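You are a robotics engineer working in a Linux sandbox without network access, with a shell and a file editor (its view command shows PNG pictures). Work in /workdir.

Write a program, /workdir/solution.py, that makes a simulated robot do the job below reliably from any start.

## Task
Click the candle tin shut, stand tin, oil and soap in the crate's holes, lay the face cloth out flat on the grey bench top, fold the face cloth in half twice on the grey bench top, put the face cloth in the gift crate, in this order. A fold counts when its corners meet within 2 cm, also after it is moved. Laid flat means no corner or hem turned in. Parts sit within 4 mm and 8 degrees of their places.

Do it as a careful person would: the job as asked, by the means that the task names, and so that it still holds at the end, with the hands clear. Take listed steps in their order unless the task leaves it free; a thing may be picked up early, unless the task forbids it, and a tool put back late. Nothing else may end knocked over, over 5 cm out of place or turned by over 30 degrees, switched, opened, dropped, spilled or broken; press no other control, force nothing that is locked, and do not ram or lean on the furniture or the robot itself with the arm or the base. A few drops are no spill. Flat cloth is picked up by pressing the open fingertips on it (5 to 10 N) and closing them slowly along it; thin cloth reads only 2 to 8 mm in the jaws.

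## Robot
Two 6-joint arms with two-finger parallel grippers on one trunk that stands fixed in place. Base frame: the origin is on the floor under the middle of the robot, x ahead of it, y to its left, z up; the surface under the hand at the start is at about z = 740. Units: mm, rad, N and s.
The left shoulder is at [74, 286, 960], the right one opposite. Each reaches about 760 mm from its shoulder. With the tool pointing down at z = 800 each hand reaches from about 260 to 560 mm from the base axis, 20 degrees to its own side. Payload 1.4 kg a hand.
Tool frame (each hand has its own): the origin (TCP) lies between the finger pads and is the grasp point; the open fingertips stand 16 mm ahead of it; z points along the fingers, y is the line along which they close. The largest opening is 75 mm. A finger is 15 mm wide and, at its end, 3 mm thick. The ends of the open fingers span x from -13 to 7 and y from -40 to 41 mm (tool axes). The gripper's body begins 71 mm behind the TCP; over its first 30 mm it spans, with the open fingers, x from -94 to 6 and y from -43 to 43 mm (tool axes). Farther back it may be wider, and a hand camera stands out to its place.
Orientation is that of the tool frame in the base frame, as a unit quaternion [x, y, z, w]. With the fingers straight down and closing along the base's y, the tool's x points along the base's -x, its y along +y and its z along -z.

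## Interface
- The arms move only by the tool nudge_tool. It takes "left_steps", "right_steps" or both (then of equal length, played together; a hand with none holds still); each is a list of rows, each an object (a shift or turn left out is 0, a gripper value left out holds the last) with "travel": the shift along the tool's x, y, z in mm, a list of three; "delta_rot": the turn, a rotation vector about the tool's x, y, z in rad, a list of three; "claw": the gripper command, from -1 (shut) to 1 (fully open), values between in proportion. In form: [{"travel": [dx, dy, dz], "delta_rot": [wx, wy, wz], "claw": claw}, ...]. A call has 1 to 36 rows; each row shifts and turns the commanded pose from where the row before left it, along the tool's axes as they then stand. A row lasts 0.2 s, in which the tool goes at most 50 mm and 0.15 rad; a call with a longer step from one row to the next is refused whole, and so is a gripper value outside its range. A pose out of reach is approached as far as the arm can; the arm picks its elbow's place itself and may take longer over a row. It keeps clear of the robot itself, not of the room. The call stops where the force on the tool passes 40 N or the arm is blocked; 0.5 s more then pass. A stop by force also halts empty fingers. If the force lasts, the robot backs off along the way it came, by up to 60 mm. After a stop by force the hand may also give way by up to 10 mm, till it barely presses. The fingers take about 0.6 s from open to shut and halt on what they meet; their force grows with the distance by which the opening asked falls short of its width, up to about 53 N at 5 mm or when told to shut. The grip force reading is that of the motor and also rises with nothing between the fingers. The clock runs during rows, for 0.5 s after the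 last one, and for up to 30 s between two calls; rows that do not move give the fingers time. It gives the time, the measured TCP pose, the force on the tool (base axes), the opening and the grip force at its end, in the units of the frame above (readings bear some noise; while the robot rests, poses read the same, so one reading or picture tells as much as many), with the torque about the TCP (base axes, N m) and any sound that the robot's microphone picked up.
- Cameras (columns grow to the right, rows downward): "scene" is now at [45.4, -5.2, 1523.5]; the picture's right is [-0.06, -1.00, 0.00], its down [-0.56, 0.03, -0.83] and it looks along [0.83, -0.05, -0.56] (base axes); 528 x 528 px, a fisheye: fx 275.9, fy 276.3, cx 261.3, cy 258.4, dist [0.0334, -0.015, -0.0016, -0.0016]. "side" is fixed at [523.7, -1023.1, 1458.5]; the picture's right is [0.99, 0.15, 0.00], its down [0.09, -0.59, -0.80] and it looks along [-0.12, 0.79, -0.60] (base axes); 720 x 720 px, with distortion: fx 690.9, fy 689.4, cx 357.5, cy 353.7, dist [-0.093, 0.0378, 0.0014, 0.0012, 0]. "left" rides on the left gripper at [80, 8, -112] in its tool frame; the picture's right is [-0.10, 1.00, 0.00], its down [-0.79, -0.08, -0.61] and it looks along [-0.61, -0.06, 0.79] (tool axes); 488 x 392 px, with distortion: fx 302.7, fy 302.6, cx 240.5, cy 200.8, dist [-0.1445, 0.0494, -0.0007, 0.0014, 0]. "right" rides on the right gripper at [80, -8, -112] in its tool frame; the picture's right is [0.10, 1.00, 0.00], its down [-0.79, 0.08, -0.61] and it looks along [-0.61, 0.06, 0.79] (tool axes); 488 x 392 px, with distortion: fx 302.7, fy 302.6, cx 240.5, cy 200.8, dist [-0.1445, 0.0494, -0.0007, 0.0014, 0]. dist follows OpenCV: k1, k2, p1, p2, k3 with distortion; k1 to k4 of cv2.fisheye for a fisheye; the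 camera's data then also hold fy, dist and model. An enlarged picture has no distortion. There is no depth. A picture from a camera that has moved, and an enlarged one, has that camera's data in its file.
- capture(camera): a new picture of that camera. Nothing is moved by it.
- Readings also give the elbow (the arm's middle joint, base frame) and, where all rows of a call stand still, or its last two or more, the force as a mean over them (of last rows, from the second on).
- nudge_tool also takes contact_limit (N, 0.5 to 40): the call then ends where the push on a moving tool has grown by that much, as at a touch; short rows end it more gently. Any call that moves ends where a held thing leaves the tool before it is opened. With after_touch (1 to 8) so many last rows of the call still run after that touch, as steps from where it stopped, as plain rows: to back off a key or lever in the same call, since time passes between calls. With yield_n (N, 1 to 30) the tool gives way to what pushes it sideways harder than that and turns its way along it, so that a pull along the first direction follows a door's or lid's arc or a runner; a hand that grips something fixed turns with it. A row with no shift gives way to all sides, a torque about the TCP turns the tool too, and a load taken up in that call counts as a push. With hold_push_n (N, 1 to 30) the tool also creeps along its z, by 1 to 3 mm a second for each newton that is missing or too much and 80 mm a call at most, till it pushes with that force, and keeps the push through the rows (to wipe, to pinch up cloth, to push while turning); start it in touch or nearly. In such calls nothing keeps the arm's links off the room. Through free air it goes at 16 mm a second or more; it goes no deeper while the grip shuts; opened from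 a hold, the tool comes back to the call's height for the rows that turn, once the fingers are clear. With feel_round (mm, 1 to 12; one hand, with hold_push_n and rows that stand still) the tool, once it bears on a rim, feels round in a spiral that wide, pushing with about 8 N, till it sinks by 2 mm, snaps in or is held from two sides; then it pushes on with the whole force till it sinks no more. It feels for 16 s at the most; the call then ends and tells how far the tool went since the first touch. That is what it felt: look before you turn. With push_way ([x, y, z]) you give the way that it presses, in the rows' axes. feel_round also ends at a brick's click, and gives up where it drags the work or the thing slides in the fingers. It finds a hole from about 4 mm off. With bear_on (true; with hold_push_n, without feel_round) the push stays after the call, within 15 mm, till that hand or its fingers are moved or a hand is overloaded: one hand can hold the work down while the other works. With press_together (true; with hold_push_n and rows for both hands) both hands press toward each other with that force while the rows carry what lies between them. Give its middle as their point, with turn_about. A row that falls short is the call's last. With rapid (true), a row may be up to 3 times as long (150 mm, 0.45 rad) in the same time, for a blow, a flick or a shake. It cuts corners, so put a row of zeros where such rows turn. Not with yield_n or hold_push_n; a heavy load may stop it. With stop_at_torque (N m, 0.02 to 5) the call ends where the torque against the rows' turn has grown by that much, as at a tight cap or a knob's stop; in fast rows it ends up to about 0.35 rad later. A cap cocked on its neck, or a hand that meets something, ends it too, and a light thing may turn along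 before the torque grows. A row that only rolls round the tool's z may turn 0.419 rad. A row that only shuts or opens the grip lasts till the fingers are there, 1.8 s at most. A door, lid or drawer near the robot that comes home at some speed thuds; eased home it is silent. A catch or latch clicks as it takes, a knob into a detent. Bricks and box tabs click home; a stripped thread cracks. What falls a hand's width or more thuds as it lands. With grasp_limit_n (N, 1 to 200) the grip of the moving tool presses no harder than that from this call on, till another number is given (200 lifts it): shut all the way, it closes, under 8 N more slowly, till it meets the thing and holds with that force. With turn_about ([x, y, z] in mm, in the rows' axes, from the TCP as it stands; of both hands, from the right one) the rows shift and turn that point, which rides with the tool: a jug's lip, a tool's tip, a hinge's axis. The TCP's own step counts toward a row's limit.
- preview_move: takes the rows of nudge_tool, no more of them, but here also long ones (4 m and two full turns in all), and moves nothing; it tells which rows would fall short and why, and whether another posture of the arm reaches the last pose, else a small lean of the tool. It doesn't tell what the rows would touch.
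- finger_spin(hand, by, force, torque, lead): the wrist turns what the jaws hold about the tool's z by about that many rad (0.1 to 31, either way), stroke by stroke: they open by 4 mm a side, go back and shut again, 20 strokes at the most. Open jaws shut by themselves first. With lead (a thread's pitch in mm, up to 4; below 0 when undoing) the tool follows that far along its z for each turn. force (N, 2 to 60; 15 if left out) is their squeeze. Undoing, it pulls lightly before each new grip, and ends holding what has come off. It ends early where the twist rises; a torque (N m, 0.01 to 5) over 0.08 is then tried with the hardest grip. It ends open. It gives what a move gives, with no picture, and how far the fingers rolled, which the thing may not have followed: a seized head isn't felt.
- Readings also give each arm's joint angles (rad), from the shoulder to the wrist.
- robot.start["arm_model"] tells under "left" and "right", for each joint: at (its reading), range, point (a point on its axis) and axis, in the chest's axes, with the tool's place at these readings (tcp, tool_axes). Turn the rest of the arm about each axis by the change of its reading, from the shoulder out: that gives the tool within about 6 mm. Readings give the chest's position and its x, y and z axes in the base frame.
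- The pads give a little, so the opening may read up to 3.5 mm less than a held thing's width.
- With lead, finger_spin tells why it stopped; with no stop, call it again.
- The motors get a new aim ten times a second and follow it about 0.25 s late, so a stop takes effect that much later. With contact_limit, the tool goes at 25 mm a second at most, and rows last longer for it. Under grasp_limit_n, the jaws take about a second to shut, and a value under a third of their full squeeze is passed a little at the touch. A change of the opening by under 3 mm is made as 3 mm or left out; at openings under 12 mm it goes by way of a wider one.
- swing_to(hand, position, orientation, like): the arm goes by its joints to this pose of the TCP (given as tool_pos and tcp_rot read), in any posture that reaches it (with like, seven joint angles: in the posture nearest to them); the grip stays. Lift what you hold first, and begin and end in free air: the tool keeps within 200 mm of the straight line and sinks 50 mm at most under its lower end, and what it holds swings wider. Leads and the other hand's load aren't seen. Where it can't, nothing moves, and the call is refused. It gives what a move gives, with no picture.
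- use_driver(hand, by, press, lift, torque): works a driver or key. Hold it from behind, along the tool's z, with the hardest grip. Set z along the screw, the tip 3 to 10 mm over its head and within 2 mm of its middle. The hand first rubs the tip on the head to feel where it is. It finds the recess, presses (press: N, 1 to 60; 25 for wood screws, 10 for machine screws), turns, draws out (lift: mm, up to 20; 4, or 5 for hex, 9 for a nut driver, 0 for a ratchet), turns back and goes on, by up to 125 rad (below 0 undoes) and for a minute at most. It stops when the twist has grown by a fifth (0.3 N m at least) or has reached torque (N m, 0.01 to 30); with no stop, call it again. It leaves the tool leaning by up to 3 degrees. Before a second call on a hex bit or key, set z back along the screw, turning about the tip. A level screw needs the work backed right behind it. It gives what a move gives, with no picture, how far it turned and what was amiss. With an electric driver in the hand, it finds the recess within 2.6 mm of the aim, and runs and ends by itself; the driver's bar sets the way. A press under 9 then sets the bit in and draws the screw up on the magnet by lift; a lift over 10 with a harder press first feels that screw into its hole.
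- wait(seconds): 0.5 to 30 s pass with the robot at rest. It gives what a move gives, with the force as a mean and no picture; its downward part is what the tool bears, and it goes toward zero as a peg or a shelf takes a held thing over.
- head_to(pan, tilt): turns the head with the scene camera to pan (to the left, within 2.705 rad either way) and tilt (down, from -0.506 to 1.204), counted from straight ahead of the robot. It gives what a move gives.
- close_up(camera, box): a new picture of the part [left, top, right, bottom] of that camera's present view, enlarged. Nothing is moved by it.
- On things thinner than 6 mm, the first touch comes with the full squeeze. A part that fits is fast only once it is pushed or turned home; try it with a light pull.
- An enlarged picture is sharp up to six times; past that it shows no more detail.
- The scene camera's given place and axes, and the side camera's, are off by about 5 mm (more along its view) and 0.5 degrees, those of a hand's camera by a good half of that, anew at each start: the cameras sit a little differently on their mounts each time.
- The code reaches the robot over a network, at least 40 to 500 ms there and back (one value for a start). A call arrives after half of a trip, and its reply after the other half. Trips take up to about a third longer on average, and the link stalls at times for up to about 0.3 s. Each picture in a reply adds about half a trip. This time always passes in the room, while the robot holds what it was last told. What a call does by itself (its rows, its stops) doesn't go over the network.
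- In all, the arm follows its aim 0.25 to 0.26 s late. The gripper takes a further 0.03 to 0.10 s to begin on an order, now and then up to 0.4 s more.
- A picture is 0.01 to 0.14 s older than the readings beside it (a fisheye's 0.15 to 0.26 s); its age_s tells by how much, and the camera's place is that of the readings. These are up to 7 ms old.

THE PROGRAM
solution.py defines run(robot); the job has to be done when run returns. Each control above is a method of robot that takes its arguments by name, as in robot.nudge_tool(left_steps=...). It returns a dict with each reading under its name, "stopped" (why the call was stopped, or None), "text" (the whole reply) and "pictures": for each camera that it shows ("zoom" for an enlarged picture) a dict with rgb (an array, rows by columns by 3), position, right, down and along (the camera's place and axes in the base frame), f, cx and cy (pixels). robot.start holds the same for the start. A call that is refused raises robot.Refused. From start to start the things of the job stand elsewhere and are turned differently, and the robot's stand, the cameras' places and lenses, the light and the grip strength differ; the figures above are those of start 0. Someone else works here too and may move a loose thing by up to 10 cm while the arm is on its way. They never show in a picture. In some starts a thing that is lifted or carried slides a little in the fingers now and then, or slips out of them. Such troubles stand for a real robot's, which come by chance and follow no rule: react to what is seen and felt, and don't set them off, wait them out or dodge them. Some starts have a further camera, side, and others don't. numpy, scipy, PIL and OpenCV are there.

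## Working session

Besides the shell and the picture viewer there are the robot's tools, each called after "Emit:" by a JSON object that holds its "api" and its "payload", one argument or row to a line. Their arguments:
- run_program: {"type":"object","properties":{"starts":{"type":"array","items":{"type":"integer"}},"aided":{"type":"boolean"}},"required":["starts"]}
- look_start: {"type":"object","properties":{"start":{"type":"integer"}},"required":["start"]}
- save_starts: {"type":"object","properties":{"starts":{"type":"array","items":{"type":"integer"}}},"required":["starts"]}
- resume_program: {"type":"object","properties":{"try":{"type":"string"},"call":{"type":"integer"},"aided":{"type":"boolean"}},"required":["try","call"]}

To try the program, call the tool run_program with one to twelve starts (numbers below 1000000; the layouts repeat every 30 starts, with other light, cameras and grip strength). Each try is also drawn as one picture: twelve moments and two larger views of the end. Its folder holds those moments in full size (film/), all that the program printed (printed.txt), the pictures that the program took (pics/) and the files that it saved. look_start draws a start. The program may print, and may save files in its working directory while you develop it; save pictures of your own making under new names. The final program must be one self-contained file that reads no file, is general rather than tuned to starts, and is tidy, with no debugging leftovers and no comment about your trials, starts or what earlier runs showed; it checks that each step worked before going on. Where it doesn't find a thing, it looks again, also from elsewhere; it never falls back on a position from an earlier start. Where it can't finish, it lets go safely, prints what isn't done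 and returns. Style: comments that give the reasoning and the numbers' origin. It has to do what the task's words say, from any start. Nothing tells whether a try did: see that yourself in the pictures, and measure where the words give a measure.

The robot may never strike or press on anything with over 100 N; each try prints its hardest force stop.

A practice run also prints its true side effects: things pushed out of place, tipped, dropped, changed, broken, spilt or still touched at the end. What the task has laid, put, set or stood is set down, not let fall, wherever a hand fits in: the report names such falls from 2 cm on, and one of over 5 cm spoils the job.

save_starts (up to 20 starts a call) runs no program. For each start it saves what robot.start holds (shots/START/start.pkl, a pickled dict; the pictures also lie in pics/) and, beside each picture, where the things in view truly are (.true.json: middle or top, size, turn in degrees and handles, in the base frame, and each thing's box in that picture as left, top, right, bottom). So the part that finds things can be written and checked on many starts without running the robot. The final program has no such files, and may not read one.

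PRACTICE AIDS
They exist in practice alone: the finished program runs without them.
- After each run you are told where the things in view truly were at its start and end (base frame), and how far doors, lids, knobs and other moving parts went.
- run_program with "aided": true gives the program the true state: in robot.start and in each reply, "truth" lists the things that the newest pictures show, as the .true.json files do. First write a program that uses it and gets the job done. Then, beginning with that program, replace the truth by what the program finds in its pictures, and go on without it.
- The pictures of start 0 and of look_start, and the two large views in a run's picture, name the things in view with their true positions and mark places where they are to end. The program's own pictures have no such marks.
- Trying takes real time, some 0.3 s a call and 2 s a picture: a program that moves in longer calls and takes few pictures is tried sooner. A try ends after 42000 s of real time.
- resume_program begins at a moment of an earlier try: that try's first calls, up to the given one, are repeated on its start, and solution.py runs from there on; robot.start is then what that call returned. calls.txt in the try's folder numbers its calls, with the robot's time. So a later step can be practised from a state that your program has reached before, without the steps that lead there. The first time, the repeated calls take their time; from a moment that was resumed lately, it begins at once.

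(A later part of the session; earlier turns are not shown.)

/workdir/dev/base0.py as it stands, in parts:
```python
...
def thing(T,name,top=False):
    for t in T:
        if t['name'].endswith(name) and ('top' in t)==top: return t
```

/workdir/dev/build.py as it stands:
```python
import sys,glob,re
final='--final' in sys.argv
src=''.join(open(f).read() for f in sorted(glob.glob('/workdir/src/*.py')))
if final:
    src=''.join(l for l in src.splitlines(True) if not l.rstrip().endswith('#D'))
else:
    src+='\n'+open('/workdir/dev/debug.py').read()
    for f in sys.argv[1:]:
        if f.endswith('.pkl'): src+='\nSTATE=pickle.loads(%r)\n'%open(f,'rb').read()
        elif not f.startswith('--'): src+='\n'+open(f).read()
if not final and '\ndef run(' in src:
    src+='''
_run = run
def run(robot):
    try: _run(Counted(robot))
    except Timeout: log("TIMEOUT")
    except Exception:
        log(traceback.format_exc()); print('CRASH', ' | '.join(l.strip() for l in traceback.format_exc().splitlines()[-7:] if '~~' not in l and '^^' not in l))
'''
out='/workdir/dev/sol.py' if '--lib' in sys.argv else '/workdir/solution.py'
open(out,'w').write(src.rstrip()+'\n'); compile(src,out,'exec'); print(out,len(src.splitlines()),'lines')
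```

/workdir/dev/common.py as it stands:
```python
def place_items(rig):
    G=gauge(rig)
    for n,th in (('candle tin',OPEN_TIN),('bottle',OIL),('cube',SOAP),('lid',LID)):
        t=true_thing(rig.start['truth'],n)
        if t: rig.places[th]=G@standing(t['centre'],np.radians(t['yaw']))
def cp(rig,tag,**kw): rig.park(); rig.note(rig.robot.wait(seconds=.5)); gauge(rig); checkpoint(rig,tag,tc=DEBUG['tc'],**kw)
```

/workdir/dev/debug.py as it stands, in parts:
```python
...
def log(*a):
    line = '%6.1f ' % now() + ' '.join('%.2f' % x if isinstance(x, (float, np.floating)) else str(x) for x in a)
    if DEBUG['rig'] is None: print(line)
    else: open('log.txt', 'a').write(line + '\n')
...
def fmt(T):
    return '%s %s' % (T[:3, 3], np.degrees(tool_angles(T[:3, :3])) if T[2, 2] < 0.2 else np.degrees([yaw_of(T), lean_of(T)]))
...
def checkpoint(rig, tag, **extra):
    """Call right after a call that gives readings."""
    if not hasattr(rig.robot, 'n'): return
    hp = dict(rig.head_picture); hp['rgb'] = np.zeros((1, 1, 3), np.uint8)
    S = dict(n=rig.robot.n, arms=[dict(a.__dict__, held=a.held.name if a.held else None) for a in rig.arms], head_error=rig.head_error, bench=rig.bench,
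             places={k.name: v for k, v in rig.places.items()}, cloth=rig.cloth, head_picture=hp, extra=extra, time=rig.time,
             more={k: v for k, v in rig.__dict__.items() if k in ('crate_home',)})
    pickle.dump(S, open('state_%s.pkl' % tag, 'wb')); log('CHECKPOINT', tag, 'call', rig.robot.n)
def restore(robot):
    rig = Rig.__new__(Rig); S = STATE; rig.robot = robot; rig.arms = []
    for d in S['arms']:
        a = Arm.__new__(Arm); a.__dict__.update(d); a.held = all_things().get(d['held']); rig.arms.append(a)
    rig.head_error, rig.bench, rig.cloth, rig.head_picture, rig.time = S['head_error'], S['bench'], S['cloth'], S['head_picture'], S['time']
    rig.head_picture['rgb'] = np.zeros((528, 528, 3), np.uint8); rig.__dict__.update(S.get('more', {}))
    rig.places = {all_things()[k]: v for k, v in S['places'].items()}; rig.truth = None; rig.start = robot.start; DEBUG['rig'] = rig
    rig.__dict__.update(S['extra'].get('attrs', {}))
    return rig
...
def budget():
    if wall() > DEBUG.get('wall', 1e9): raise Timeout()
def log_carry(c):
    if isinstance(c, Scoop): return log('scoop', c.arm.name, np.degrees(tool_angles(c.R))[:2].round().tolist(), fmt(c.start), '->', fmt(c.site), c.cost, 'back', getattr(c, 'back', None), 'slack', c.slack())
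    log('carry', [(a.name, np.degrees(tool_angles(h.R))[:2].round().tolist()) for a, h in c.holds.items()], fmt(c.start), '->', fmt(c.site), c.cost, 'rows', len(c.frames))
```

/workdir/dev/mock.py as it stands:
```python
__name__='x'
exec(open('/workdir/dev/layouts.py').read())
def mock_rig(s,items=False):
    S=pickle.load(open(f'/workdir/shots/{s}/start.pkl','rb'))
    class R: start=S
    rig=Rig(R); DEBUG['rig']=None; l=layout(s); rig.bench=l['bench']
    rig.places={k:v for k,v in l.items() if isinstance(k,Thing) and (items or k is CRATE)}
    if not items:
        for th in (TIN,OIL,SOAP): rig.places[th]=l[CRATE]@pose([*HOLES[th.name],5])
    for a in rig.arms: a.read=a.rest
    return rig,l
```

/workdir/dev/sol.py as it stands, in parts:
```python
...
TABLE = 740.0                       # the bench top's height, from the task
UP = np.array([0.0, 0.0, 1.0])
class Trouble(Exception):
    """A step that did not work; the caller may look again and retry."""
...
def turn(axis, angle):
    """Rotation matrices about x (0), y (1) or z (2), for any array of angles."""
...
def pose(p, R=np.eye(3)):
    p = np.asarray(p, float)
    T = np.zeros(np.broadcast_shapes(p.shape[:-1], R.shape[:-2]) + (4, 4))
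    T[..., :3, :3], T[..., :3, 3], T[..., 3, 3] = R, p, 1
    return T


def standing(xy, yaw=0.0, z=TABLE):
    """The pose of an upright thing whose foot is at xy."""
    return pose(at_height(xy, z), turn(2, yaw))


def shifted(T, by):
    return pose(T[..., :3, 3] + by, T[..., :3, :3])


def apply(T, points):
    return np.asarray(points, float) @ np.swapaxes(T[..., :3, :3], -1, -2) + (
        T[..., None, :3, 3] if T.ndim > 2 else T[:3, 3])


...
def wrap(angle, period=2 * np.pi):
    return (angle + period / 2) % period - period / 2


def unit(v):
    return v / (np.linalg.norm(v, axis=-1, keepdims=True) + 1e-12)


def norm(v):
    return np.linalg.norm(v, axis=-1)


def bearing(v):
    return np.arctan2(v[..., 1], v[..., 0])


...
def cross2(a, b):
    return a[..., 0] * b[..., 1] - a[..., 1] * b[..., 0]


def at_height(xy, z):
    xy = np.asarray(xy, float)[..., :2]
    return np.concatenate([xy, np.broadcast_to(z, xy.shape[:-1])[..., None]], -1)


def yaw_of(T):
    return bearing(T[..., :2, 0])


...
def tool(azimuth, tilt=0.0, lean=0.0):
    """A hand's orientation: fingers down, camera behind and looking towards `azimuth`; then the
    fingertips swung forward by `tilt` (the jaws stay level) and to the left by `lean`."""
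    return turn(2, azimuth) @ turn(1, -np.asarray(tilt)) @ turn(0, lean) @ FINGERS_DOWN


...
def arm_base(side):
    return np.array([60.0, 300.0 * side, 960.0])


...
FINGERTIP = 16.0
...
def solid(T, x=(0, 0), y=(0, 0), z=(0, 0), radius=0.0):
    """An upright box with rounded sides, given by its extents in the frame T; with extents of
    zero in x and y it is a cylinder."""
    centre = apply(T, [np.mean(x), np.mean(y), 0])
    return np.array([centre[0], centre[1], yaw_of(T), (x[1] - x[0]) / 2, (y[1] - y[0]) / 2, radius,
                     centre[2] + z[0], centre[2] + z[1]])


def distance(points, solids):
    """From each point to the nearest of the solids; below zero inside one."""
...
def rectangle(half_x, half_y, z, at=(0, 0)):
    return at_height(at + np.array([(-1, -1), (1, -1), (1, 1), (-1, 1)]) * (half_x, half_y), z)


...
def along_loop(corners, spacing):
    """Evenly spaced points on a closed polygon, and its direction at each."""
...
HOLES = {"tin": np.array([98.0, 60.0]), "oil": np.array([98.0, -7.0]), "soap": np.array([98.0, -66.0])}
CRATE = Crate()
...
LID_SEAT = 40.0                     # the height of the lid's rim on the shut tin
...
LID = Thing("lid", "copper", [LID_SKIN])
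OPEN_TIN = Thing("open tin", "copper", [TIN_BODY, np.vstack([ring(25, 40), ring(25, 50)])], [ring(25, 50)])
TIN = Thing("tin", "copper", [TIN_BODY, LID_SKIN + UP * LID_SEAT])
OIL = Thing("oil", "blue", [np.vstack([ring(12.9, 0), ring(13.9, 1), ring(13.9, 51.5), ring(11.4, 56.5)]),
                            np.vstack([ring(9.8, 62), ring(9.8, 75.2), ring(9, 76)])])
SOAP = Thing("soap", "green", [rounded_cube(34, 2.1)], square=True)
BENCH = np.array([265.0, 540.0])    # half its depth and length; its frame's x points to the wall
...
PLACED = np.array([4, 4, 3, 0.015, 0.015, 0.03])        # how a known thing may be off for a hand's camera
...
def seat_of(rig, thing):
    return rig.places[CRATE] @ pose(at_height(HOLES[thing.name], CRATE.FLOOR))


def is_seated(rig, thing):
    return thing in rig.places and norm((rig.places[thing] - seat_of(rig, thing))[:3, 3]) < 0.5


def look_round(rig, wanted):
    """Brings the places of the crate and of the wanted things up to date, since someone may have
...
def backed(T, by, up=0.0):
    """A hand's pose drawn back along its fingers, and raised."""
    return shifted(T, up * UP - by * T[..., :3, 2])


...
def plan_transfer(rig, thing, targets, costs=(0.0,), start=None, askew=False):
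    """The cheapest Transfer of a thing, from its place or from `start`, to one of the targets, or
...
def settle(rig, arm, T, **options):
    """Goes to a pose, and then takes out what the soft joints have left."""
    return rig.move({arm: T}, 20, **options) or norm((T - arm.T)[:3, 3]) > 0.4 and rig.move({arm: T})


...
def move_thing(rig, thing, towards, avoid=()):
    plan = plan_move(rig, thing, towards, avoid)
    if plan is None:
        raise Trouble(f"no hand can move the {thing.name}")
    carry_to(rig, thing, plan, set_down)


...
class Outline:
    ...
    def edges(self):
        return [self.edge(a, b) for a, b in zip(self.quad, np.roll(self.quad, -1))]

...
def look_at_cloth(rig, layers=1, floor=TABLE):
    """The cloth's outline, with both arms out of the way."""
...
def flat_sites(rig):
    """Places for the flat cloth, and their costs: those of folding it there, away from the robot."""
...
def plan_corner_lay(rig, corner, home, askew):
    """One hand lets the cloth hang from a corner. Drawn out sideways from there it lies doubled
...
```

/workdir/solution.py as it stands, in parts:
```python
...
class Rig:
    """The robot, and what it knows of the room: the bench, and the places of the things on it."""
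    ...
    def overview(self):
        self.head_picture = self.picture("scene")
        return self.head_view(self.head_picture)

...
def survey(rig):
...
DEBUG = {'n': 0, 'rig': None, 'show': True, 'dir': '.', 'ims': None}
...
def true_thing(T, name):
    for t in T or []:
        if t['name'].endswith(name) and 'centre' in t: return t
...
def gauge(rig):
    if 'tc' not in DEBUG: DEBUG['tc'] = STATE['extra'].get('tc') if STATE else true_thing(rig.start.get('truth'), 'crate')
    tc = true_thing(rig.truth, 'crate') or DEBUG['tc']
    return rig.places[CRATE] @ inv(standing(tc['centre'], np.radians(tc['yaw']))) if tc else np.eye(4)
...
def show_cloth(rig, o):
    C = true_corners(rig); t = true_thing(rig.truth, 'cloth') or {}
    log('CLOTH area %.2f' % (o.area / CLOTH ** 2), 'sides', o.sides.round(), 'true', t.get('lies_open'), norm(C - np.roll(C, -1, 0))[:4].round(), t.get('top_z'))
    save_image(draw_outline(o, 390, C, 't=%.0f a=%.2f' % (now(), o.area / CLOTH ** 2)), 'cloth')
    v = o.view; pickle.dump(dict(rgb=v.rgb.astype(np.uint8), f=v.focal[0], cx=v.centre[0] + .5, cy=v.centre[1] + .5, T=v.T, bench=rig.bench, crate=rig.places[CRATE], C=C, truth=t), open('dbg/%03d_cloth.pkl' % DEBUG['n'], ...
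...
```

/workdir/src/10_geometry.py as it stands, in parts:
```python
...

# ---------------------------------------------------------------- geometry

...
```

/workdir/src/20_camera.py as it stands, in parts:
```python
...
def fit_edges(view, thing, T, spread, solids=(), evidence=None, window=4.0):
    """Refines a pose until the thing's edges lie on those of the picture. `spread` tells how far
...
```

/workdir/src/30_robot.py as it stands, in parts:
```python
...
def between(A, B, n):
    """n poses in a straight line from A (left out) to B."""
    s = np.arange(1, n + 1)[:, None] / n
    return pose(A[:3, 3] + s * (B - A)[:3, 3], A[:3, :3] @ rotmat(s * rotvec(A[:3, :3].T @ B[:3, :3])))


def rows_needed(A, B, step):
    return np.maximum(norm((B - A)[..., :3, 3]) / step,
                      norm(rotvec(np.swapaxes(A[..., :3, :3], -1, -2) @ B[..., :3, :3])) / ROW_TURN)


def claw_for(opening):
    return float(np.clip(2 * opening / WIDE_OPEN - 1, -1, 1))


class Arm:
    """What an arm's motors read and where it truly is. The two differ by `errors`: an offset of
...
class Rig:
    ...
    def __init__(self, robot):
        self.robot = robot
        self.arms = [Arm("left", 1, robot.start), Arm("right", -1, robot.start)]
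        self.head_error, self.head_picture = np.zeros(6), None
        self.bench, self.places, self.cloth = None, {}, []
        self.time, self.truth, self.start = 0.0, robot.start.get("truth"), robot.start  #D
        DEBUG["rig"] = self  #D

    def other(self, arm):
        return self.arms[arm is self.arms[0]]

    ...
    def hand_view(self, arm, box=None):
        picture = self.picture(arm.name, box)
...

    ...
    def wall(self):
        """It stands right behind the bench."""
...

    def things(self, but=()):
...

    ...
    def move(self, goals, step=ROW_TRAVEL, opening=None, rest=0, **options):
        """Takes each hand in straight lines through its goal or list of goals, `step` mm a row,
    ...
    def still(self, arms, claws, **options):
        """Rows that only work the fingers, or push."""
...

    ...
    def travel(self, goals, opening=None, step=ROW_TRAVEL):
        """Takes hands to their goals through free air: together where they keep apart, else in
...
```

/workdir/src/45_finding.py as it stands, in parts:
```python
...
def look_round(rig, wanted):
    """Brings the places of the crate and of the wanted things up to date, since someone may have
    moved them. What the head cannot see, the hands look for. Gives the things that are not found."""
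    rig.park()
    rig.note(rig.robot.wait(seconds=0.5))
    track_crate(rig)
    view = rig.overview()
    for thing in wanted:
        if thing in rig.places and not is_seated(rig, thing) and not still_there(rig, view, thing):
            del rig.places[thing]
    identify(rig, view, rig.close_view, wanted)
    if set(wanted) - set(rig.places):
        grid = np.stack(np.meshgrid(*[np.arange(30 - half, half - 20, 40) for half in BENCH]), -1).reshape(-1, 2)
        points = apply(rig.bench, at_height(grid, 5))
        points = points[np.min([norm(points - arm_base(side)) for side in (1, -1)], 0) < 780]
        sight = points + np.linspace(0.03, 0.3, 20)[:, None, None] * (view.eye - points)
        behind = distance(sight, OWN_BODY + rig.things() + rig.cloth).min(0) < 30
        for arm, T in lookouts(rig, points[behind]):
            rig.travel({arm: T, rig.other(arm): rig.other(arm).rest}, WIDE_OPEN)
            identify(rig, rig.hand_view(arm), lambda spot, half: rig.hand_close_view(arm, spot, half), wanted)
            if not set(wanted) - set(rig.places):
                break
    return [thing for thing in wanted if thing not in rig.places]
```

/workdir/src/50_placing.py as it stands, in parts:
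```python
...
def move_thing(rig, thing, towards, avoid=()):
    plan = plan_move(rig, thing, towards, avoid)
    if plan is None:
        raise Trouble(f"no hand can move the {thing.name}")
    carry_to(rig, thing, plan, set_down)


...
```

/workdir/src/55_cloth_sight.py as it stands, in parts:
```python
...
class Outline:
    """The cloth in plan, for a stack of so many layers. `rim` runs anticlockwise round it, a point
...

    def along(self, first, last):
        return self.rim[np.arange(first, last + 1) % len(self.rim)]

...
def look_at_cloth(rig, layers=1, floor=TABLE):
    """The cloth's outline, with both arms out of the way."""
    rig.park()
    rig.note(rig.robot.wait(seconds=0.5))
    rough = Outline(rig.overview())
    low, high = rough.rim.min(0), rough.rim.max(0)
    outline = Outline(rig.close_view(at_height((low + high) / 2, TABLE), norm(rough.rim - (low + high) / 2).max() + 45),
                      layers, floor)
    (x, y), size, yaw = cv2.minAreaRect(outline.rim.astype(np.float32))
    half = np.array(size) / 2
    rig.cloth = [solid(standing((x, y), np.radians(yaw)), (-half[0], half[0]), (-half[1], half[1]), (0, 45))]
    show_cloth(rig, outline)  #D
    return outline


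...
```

```bash
cd /workdir; cat > src/52_crate.py <<'E'


# ------------------------------------------------------- sliding the crate
# Where the crate's holes or bay are out of reach, or it stands where the cloth is to be folded, a
# hand pinches its wall and slides it over the bench. At the end it is slid back.
WALL_OPENING = 19.0

Drag = namedtuple("Drag", "arm grip path blocking cost")


def wall_grips():
    """TCP poses in the crate's frame with the jaws across a wall and the fingertips above the block."""
    x, y = CRATE.X - CRATE.WALL / 2, CRATE.Y - CRATE.WALL / 2
    spots = [((along * x, side * y), 0.0) for side in (1, -1) for along in (-0.8, -0.4, 0, 0.35, 0.78)]
    spots += [((side * x, along * y), np.pi / 2) for side in (1, -1) for along in (-0.72, -0.35, 0, 0.35, 0.72)]
    grips = [(at_height(xy, CRATE.BLOCK_TOP + 3), tool(line + way, tilt))
             for xy, line in spots for way in (0, np.pi) for tilt in (0, 0.3, 0.55, 0.75, 0.9)]
    return np.array([pose(tips - FINGERTIP * R[:, 2] + 6 * abs(R[2, 0]) * UP, R) for tips, R in grips])


def swept(path):
    return [solid(T, (-CRATE.X, CRATE.X), (-CRATE.Y, CRATE.Y), (-10, 100)) for T in path]


def overhang(rig, crates):
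    """How far the crate, at each of these poses, stands out beyond the bench's edges."""
    return (abs(apply(inv(rig.bench) @ crates, CRATE.hulls[0][:4])[..., :2]) - BENCH).max((-1, -2))


def cloth_points(rig):
    return np.array([at_height((x, y) + turn(2, yaw)[:2, :2] @ p, TABLE + 10) for x, y, yaw, a, b, *_ in rig.cloth
                     for p in along_loop(rectangle(a, b, 0)[:, :2], 25)[0]]).reshape(-1, 3)


def plan_drag(rig, goals, costs):
    """The cheapest straight slide of the crate to one of the goals, or None. Loose things that it
    would meet cost extra, as they have to be moved first; cloth on the bench must not be met."""
    crate, grips = rig.places[CRATE], wall_grips()
    loose = [thing for thing in rig.places if thing is not CRATE and not is_seated(rig, thing)]
    cloth = cloth_points(rig)
    cloth = cloth[:0] if len(cloth) and distance(cloth.mean(0), swept([crate])) < 0 else cloth
    costs = costs + norm((goals - crate)[:, :3, 3]) / 500 + abs(wrap(yaw_of(goals) - yaw_of(crate))) / 2
    costs = np.where(overhang(rig, goals) < max(overhang(rig, crate), -12) + 2, costs, np.inf)
    # A grip near the line through the crate's middle has the least twist to bear.
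    tilts = np.arcsin(norm(grips[:, :2, 2]))
    choices = {}
    for arm in rig.arms:
        within = np.nonzero(np.minimum(arm.slack(crate @ grips), arm.slack(backed(crate @ grips, 25, 30))) > 0.04)[0]
        room = rig.room(arm, crate @ grips[within], WALL_OPENING, rig.other(arm).rest,
                        rig.things() + rig.cloth + [rig.wall()]) if len(within) else np.zeros(0)
        choices[arm] = within[room > 1.5]
    best = Drag(None, None, None, None, np.inf)
    for goal, cost in sorted(zip(goals, costs), key=lambda pair: pair[1])[:400]:
        if cost >= best.cost:
            break
        path = np.concatenate([crate[None], between(crate, goal, int(rows_needed(crate, goal, 30)) + 2)])

        def met(points, radius):
            return distance(points, swept(path[1:])) < np.minimum(distance(points, swept(path[:1])) - 2, radius + 25)

        blocking = [thing for thing in loose if met(apply(rig.places[thing], thing.middle), 1.3 * thing.radius)]
        for arm, ks in choices.items() if not met(cloth, 0).any() else ():
            lever = abs(cross2(grips[ks, :2, 3], unit((inv(crate) @ goal)[:2, 3])))
            slack = arm.slack(path[:, None] @ grips[ks]).min(0)
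            total = cost + 0.8 * len(blocking) + 0.5 * tilts[ks] + lever / 300 + np.where(slack > 0.04, 0, np.inf)
            solids = rig.things(but=[thing for thing in rig.places if thing not in loose or thing in blocking])
            for k in np.argsort(total)[:4]:
                if total[k] < best.cost and rig.room(arm, path @ grips[ks[k]], WALL_OPENING, rig.other(arm).rest,
                                                     solids + [rig.wall()]).min() > 8:
                    best = Drag(arm, grips[ks[k]], path, blocking, total[k])
    return best if best.arm else None


def nearby_crates(rig):
    """Poses that the crate might be slid to."""
    rng, crate, n = np.random.default_rng(4), rig.places[CRATE], 8000
    size = rng.uniform(0.15, 1, n)
    return pose(crate[:3, 3] + at_height(rng.normal(0, 190, (n, 2)) * size[:, None], 0),
                turn(2, yaw_of(crate) + rng.uniform(-1.3, 1.3, n) * size))


def slide_crate(rig, goals, costs):
    """Slides the crate to the best of the goals; if a loose thing is in the way, moves that instead."""
    drag = plan_drag(rig, goals, costs)
    if drag is None:
        raise Trouble("the crate cannot be slid to a better place")
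    if drag.blocking:
        return move_thing(rig, drag.blocking[0], rig.places[drag.blocking[0]][:3, 3], swept(drag.path))
    arm, crate = drag.arm, rig.places[CRATE]
    log("drag", arm.name, fmt(crate @ drag.grip), fmt(crate), "->", fmt(drag.path[-1]), drag.cost)  #D
    T = crate @ drag.grip
    rig.travel({arm: backed(T, 25, 30), rig.other(arm): rig.other(arm).rest}, WALL_OPENING)
    view = rig.hand_view(arm)
    if fit_edges(view, CRATE, crate, PLACED, rig.things(but=[CRATE]) + rig.cloth, None, 4).share < 0.35:
        raise Trouble("the crate is not where it was")
    rig.crate_home = crate if rig.crate_home is None else rig.crate_home
    seated = [thing for thing in (TIN, OIL, SOAP) if is_seated(rig, thing)]
    try:
        rig.move({arm: backed(T, 8, 14)}, 20)
        if settle(rig, arm, T, contact_limit=8):
            raise Trouble("the fingers met something at the crate's wall")
        rig.still([arm], [-1, None], grasp_limit_n=200)
        log("wall", arm.opening, arm.force)  #D
        if not 1.5 < arm.opening < CRATE.WALL + 3:
            raise Trouble("the crate's wall is not in the fingers")
        hold = inv(crate) @ arm.T
        rig.move({arm: drag.path[1:] @ hold}, 16)
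        rig.move({arm: drag.path[-1] @ hold}, 16)
        log("dragged", arm.opening, arm.force, fmt(arm.T @ inv(hold)))  #D
        rig.places[CRATE] = standing((arm.T @ inv(hold))[:2, 3], yaw_of(arm.T @ inv(hold)))
        rig.places.update({thing: seat_of(rig, thing) for thing in seated})
    finally:
        rig.still([arm], [claw_for(WALL_OPENING), None])
        rig.move({arm: [backed(arm.T, 8, 18), backed(arm.T, 25, 35)]}, 15)


def beyond_reach(crates, points, reach):
    """By how much points of the crate, at each of its poses, are farther than `reach` from both arms."""
    spots = apply(crates, at_height(points, 0))[..., :2]
    return np.maximum(np.min([norm(spots - arm_base(side)[:2]) for side in (1, -1)], 0) - reach, 0).sum(-1)


def restore_crate(rig):
    """Slides the crate back, if it has been moved, to well within the 5 cm and 30 degrees allowed."""
    for _ in range(5):
        look_round(rig, [])
        home, crate = rig.crate_home, rig.places[CRATE]
        if home is None or norm((crate - home)[:3, 3]) < 25 and abs(wrap(yaw_of(crate) - yaw_of(home))) < 0.25:
            return
        goals = np.concatenate([between(crate, home, 30)[15:], nearby_crates(rig)])
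        try:
            slide_crate(rig, goals, norm((goals - home)[:, :3, 3]) / 25 + 4 * abs(wrap(yaw_of(goals) - yaw_of(home))))
        except Trouble as trouble:
            log("trouble", trouble)  #D
            continue
    raise Trouble("the crate is not back in its place")
E
cat > src/80_job.py <<'E'


# ------------------------------------------------------------------ the job

def loose_things(rig):
    return [OIL, SOAP] + ([TIN] if rig.tin_shut else [OPEN_TIN, LID])


def clear_cloth(rig, rng):
    """Carries the cloth away from the crate and the small things, lifting it straight up from them."""
    outline = look_at_cloth(rig)
    try:
        home = apply(flat_sites(rig)[0][0], (135, 0, 0))[:2]
    except Trouble:
        home = apply(rig.bench, (0, 250, 0))[:2]
    for corner in sorted(outline.corners, key=lambda c: rng.normal(0, 0.3) - c.merit):
        carry = plan_corner_lay(rig, corner, home, 0.0)
        if carry:
            log_carry(carry)  #D
            return carry.run((0, 14, 0))
    raise Trouble("the cloth cannot be moved out of the way")


def shut_tin(rig):
    target = shifted(rig.places[OPEN_TIN], UP * LID_SEAT)
    plan = plan_transfer(rig, LID, [target])
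    if plan and plan.cost < 0.7:
        carry_to(rig, LID, plan, click_shut)
        rig.tin_shut = True
    else:       # the farther one is brought to where a hand can press straight down on both
        far, near = sorted((LID, OPEN_TIN), key=lambda thing: -norm(rig.places[thing][:2, 3]))
        move_thing(rig, far, at_height([350, np.clip(rig.places[near][1, 3], -300, 300)], 0))


def stand_in_hole(rig, thing):
    """Puts a thing in its hole; or first nearer to the hand that reaches the hole; or slides the
    crate so that its holes come within reach."""
    seat = seat_of(rig, thing)
    plan = plan_transfer(rig, thing, [seat])
    side = min((1, -1), key=lambda side: norm(seat[:3, 3] - arm_base(side)))
    handy = arm_base(side) + 330 * unit(seat[:3, 3] - arm_base(side))
    fresh = plan_transfer(rig, thing, [seat], start=standing(handy, bearing(handy - arm_base(side)), TABLE + 100))
    if plan and (not fresh or plan.cost < fresh.cost + 0.6):
        carry_to(rig, thing, plan, insert)
    elif fresh:
        move_thing(rig, thing, handy)
    else:
        goals = nearby_crates(rig)
        holes = [HOLES[other.name] for other in (TIN, OIL, SOAP) if not is_seated(rig, other)]
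        slide_crate(rig, goals, beyond_reach(goals, holes, 600) / 25)


def fill_crate(rig, rng):
    """Shuts the tin and stands the three things in their holes. Each round looks afresh and does
    the next thing that is needed, so whatever went wrong or was moved is simply done again."""
    last, blocked = None, False
    for _ in range(24):
        try:
            missing = look_round(rig, loose_things(rig))
            todo = [thing for thing in (TIN, OIL, SOAP) if not is_seated(rig, thing)]
            if not todo:
                return
            checkpoint(rig, "r%d" % _) if not missing and False else None  #D
            rim = at_height(look_at_cloth(rig).rim, TABLE + 10) if not rig.cloth or missing or blocked else None
            if rim is not None and (missing or blocked or distance(rim, rig.things(but=[CRATE])).min() < 25):
                blocked = False
                clear_cloth(rig, rng)
                rig.cloth = []
            elif not rig.tin_shut:
                shut_tin(rig)
            else:
                stand_in_hole(rig, todo[0])
        except Trouble as trouble:
            log("trouble", trouble)  #D
            last, blocked = trouble, "cannot be slid" in str(trouble)
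        budget()  #D
    raise last or Trouble("the things are not all in their holes")
E
python3 - <<'E'
s=open('/workdir/src/30_robot.py').read()
s=s.replace('''        self.bench, self.places, self.cloth = None, {}, []
''','''        self.bench, self.places, self.cloth = None, {}, []
        self.tin_shut, self.crate_home = False, None        # where the crate stood before it was slid
''')
open('/workdir/src/30_robot.py','w').write(s)
s=open('/workdir/dev/debug.py').read()
s=s.replace("if k in ('crate_home',)","if k in ('crate_home','tin_shut')")
s=s.replace("a = Arm.__new__(Arm); a.__dict__.update(d);","a = Arm.__new__(Arm); a.__dict__.update(d); a.lens = d.get('lens');")
s=s.replace("arms=[dict(a.__dict__, held=a.held.name if a.held else None)","arms=[dict(a.__dict__, held=a.held.name if a.held else None, lens=dict(a.lens, rgb=np.zeros((1, 1, 3), np.uint8)))")
s=s.replace("    rig.head_error, rig.bench, rig.cloth, rig.head_picture, rig.time = S","    for a in rig.arms:\n        if a.lens: a.lens['rgb'] = np.zeros((392, 488, 3), np.uint8)\n    rig.head_error, rig.bench, rig.cloth, rig.head_picture, rig.time = S")
open('/workdir/dev/debug.py','w').write(s)
E
python3 dev/build.py --lib
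cat > dev/f3.py <<'E'
exec(open('/workdir/dev/mock.py').read())
import sys
for s in eval(sys.argv[1]):
    rig,l=mock_rig(s,True); t=time.time()
    del rig.places[LID]; rig.places[TIN]=rig.places.pop(OPEN_TIN)
    for n in range(8):
        todo=[th for th in (TIN,OIL,SOAP) if not is_seated(rig,th)]
        if not todo: break
        def carry_to(rig,thing,plan,deliver): print('  ',thing.name,deliver.__name__,plan.arm.name,fmt(rig.places[thing]@plan.take),'->',fmt(plan.target@plan.give),round(plan.cost,2)); rig.places[thing]=plan.target
        def slide_crate(rig,goals,costs):
            d=plan_drag(rig,goals,costs)
            if d is None: raise Trouble('no drag')
            if d.blocking: return move_thing(rig,d.blocking[0],rig.places[d.blocking[0]][:3,3],swept(d.path))
            st=[th for th in (TIN,OIL,SOAP) if is_seated(rig,th)]
            print('   drag',d.arm.name,fmt(d.path[0]@d.grip),fmt(d.path[0]),'->',fmt(d.path[-1]),round(d.cost,2)); rig.places[CRATE]=d.path[-1]; rig.places.update({th:seat_of(rig,th) for th in st})
        try: stand_in_hole(rig,todo[0])
        except Trouble as e: print('  T',e); break
    print(s,'%.1f s'%(time.time()-t))
E
python3 dev/f3.py "[0,2,8,9,12,18,19,24,27]"
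```

```text
/workdir/dev/sol.py 2550 lines
   tin insert right [487.8 -74.  792.5] [-36.   52.7   0. ] -> [ 701.9 -274.2  797.5] [-38.   52.7   0. ] 0.92
   oil insert right [ 424.6 -214.   791.1] [-61.   48.1   0. ] -> [ 709.1 -348.1  796.1] [ 7.  48.1  0. ] 0.84
   soap insert right [ 396.5 -532.9  775.6] [-87.   48.1   0. ] -> [ 716.3 -406.7  780.6] [ 7.  48.1  0. ] 1.21
0 0.1 s
   tin insert right [279.9 130.7 795.1] [88.  17.2  0. ] -> [ 579.4 -250.6  800.1] [33.  17.2  0. ] 0.34
   oil insert right [367.9 157.1 793.1] [17.  24.1  0. ] -> [ 514.8 -232.3  798.1] [-72.   24.1   0. ] 0.42
   soap insert right [ 357.  -208.   776.5] [-11.   0.   0.] -> [ 458.1 -223.1  781.5] [-12.   0.   0.] 0.33
2 0.1 s
   tin insert right [329.8 -14.9 795.1] [-1.  24.1  0. ] -> [537.9 -18.3 800.1] [ 6.  24.1  0. ] 0.42
   oil insert left [ 423.6 -120.4  792.8] [-97.   30.9   0. ] -> [580.5  37.9 797.8] [-54.   30.9   0. ] 0.54
   soap set_down right [ 599.1 -261.3  777.6] [-55.   24.1   0. ] -> [351.5 186.8 777.6] [69.4 24.1  0. ] 0.44
   soap insert left [348.3 191.4 777.3] [-20.6  30.9   0. ] -> [616.8  82.9 782.3] [-39.   30.9   0. ] 0.89
8 0.2 s
   tin insert right [ 492.1 -173.2  791.7] [-52.   57.3   0. ] -> [ 738.  -390.3  796.7] [-31.   57.3   0. ] 1.01
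   drag right [ 514.9 -442.5  781. ] [-76.   0.   0.] [ 667. -478.  740.] [14.  0.] -> [ 521.1 -432.2  740. ] [6.6 0. ] 0.41
   oil insert right [ 447.5 -287.8  793.1] [-81.   24.1   0. ] -> [ 616.  -427.4  798.1] [-8.4 24.1  0. ] 0.51
   soap insert right [ 393.2 -602.4  777.3] [-52.   30.9   0. ] -> [ 621.4 -487.1  782.3] [ 6.6 30.9  0. ] 0.85
9 0.2 s
   tin insert right [421.2 199.8 794.4] [41.  37.2  0. ] -> [ 557.6 -191.6  799.4] [-20.   37.2   0. ] 0.65
   oil insert right [ 336. -213.  792.] [-90.   0.   0.] -> [ 535.2 -133.1  797. ] [130.   0.   0.] 0.19
   soap insert right [ 353.9 -113.1  777.2] [6.  8.6 0. ] -> [509.3 -80.1 782.2] [25.   8.6  0. ] 0.47
12 0.1 s
   tin insert right [361.1 -59.9 794.4] [-40.   37.2   0. ] -> [606.4 -76.1 799.4] [-22.   37.2   0. ] 0.67
   oil insert right [415.1  45.5 792.8] [-32.   30.9   0. ] -> [581.8 -18.7 797.8] [23.  30.9  0. ] 0.54
   soap insert right [ 731.3 -254.9  775. ] [-18.   52.7   0. ] -> [553.6  33.5 780. ] [23.  52.7  0. ] 1.23
18 0.1 s
   tin insert left [433.1 103.4 794.8] [51.  30.9  0. ] -> [648.3 255.7 799.8] [-13.   30.9   0. ] 0.54
   oil insert left [599.3  32.1 792.4] [-54.   37.2   0. ] -> [592.6 224.6 797.4] [-58.   37.2   0. ] 0.65
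   soap set_down left [667.6  72.  775. ] [23.  52.7  0. ] -> [377.4 227.  775. ] [-13.   52.7   0. ] 1.64
   soap insert left [386.2 224.9 777.2] [-13.    8.6   0. ] -> [545.  187.3 782.2] [32.   8.6  0. ] 0.5
19 0.2 s
   drag left [570.7  40.5 781.8] [-65.   31.5   0. ] [711. -26. 740.] [-65.   0.] -> [487.5 100.5 740. ] [-64.2   0. ] 0.83
   tin insert left [315.4  24.1 794.8] [39.  30.9  0. ] -> [579.8  40.  799.8] [-19.2  30.9   0. ] 0.54
   oil insert right [ 469.8 -189.4  793.1] [-10.   24.1   0. ] -> [520.6   8.7 798.1] [10.8 24.1  0. ] 0.42
   soap insert right [ 570.8 -289.9  777.6] [57.  17.2  0. ] -> [468.7 -17.4 782.6] [25.8 17.2  0. ] 0.61
24 0.6 s
   drag left [621.7  74.9 780.8] [13. 43.  0.] [733. -42. 740.] [-77.   0.] -> [533.2 181.9 740. ] [-77.9   0. ] 1.0
   tin insert left [434.4 -55.4 794.8] [-83.   30.9   0. ] -> [608.6 101.2 799.8] [-32.9  30.9   0. ] 0.54
   oil insert right [ 642.6 -254.6  792.4] [-32.   37.2   0. ] -> [541.3  81.8 797.4] [27.1 37.2  0. ] 0.65
   soap insert right [ 518.3 -266.2  777.6] [-59.   24.1   0. ] -> [486.1  71.6 782.6] [12.1 24.1  0. ] 0.79
27 0.7 s
```

```bash
cd /workdir; python3 - <<'E'
s=open('src/55_cloth_sight.py').read()
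old=s[s.index('    (x, y), size, yaw = cv2.minAreaRect(outline.rim'):s.index('    show_cloth(rig, outline)')]
s=s.replace(old,'    rig.cloth = outline.solids()\n')
s=s.replace('''    def along(self, first, last):''','''    def solids(self):
        (x, y), size, yaw = cv2.minAreaRect(self.rim.astype(np.float32))
        half = np.array(size) / 2
        return [solid(standing((x, y), np.radians(yaw)), (-half[0], half[0]), (-half[1], half[1]), (0, 45))]

    def along(self, first, last):''')
open('src/55_cloth_sight.py','w').write(s)
s=open('src/10_geometry.py').read()
s=s.replace('''# ---------------------------------------------------------------- geometry''','''class NoWay(Trouble):
    """A step for which no move could be planned."""


# ---------------------------------------------------------------- geometry''')
open('src/10_geometry.py','w').write(s)
s=open('src/45_finding.py').read()
s=s.replace('''    view = rig.overview()
    for thing in wanted:''','''    view = rig.overview()
    rig.cloth = Outline(view).solids()
    for thing in wanted:''')
open('src/45_finding.py','w').write(s)
s=open('src/50_placing.py').read()
s=s.replace('raise Trouble(f"no hand can move','raise NoWay(f"no hand can move')
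open('src/50_placing.py','w').write(s)
s=open('src/52_crate.py').read()
s=s.replace('raise Trouble("the crate cannot be slid','raise NoWay("the crate cannot be slid')
open('src/52_crate.py','w').write(s)
s=open('src/80_job.py').read()
old=s[s.index('            checkpoint(rig, "r%d"'):s.index('            elif not rig.tin_shut')]
s=s.replace(old,'''            loose = rig.things(but=[CRATE] + [thing for thing in (TIN, OIL, SOAP) if thing not in todo])
            if missing or isinstance(last, NoWay) or distance(cloth_points(rig), loose).min() < 12:
                last = None
                clear_cloth(rig, rng)
''')
s=s.replace('last, blocked = None, False','last = None').replace('last, blocked = trouble, "cannot be slid" in str(trouble)','last = trouble')
open('src/80_job.py','w').write(s)
E
cat > dev/r1.py <<'E'
def report(rig):
    G=gauge(rig)
    for n,th in (('candle tin',TIN),('candle tin',OPEN_TIN),('bottle',OIL),('cube',SOAP),('lid',LID)):
        t=true_thing(rig.truth,n)
        if t and th in rig.places: log('   true',th.name,(G@standing(t['centre'],0))[:2,3]-rig.places[th][:2,3],t['foot_top_z'],t['tilt'])
def run(robot):
    DEBUG['wall']=1100
    rig=Rig(robot); survey(rig); rng=np.random.default_rng(0)
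    look_round(rig,loose_things(rig)); report(rig); cp(rig,'cal')
    fill_crate(rig,rng); cp(rig,'filled'); restore_crate(rig); print('done',rig.time,wall())
E
python3 dev/build.py dev/common.py dev/r1.py; python3 -m pyflakes solution.py 2>/dev/null | head
```

```text
/workdir/solution.py 2581 lines
```

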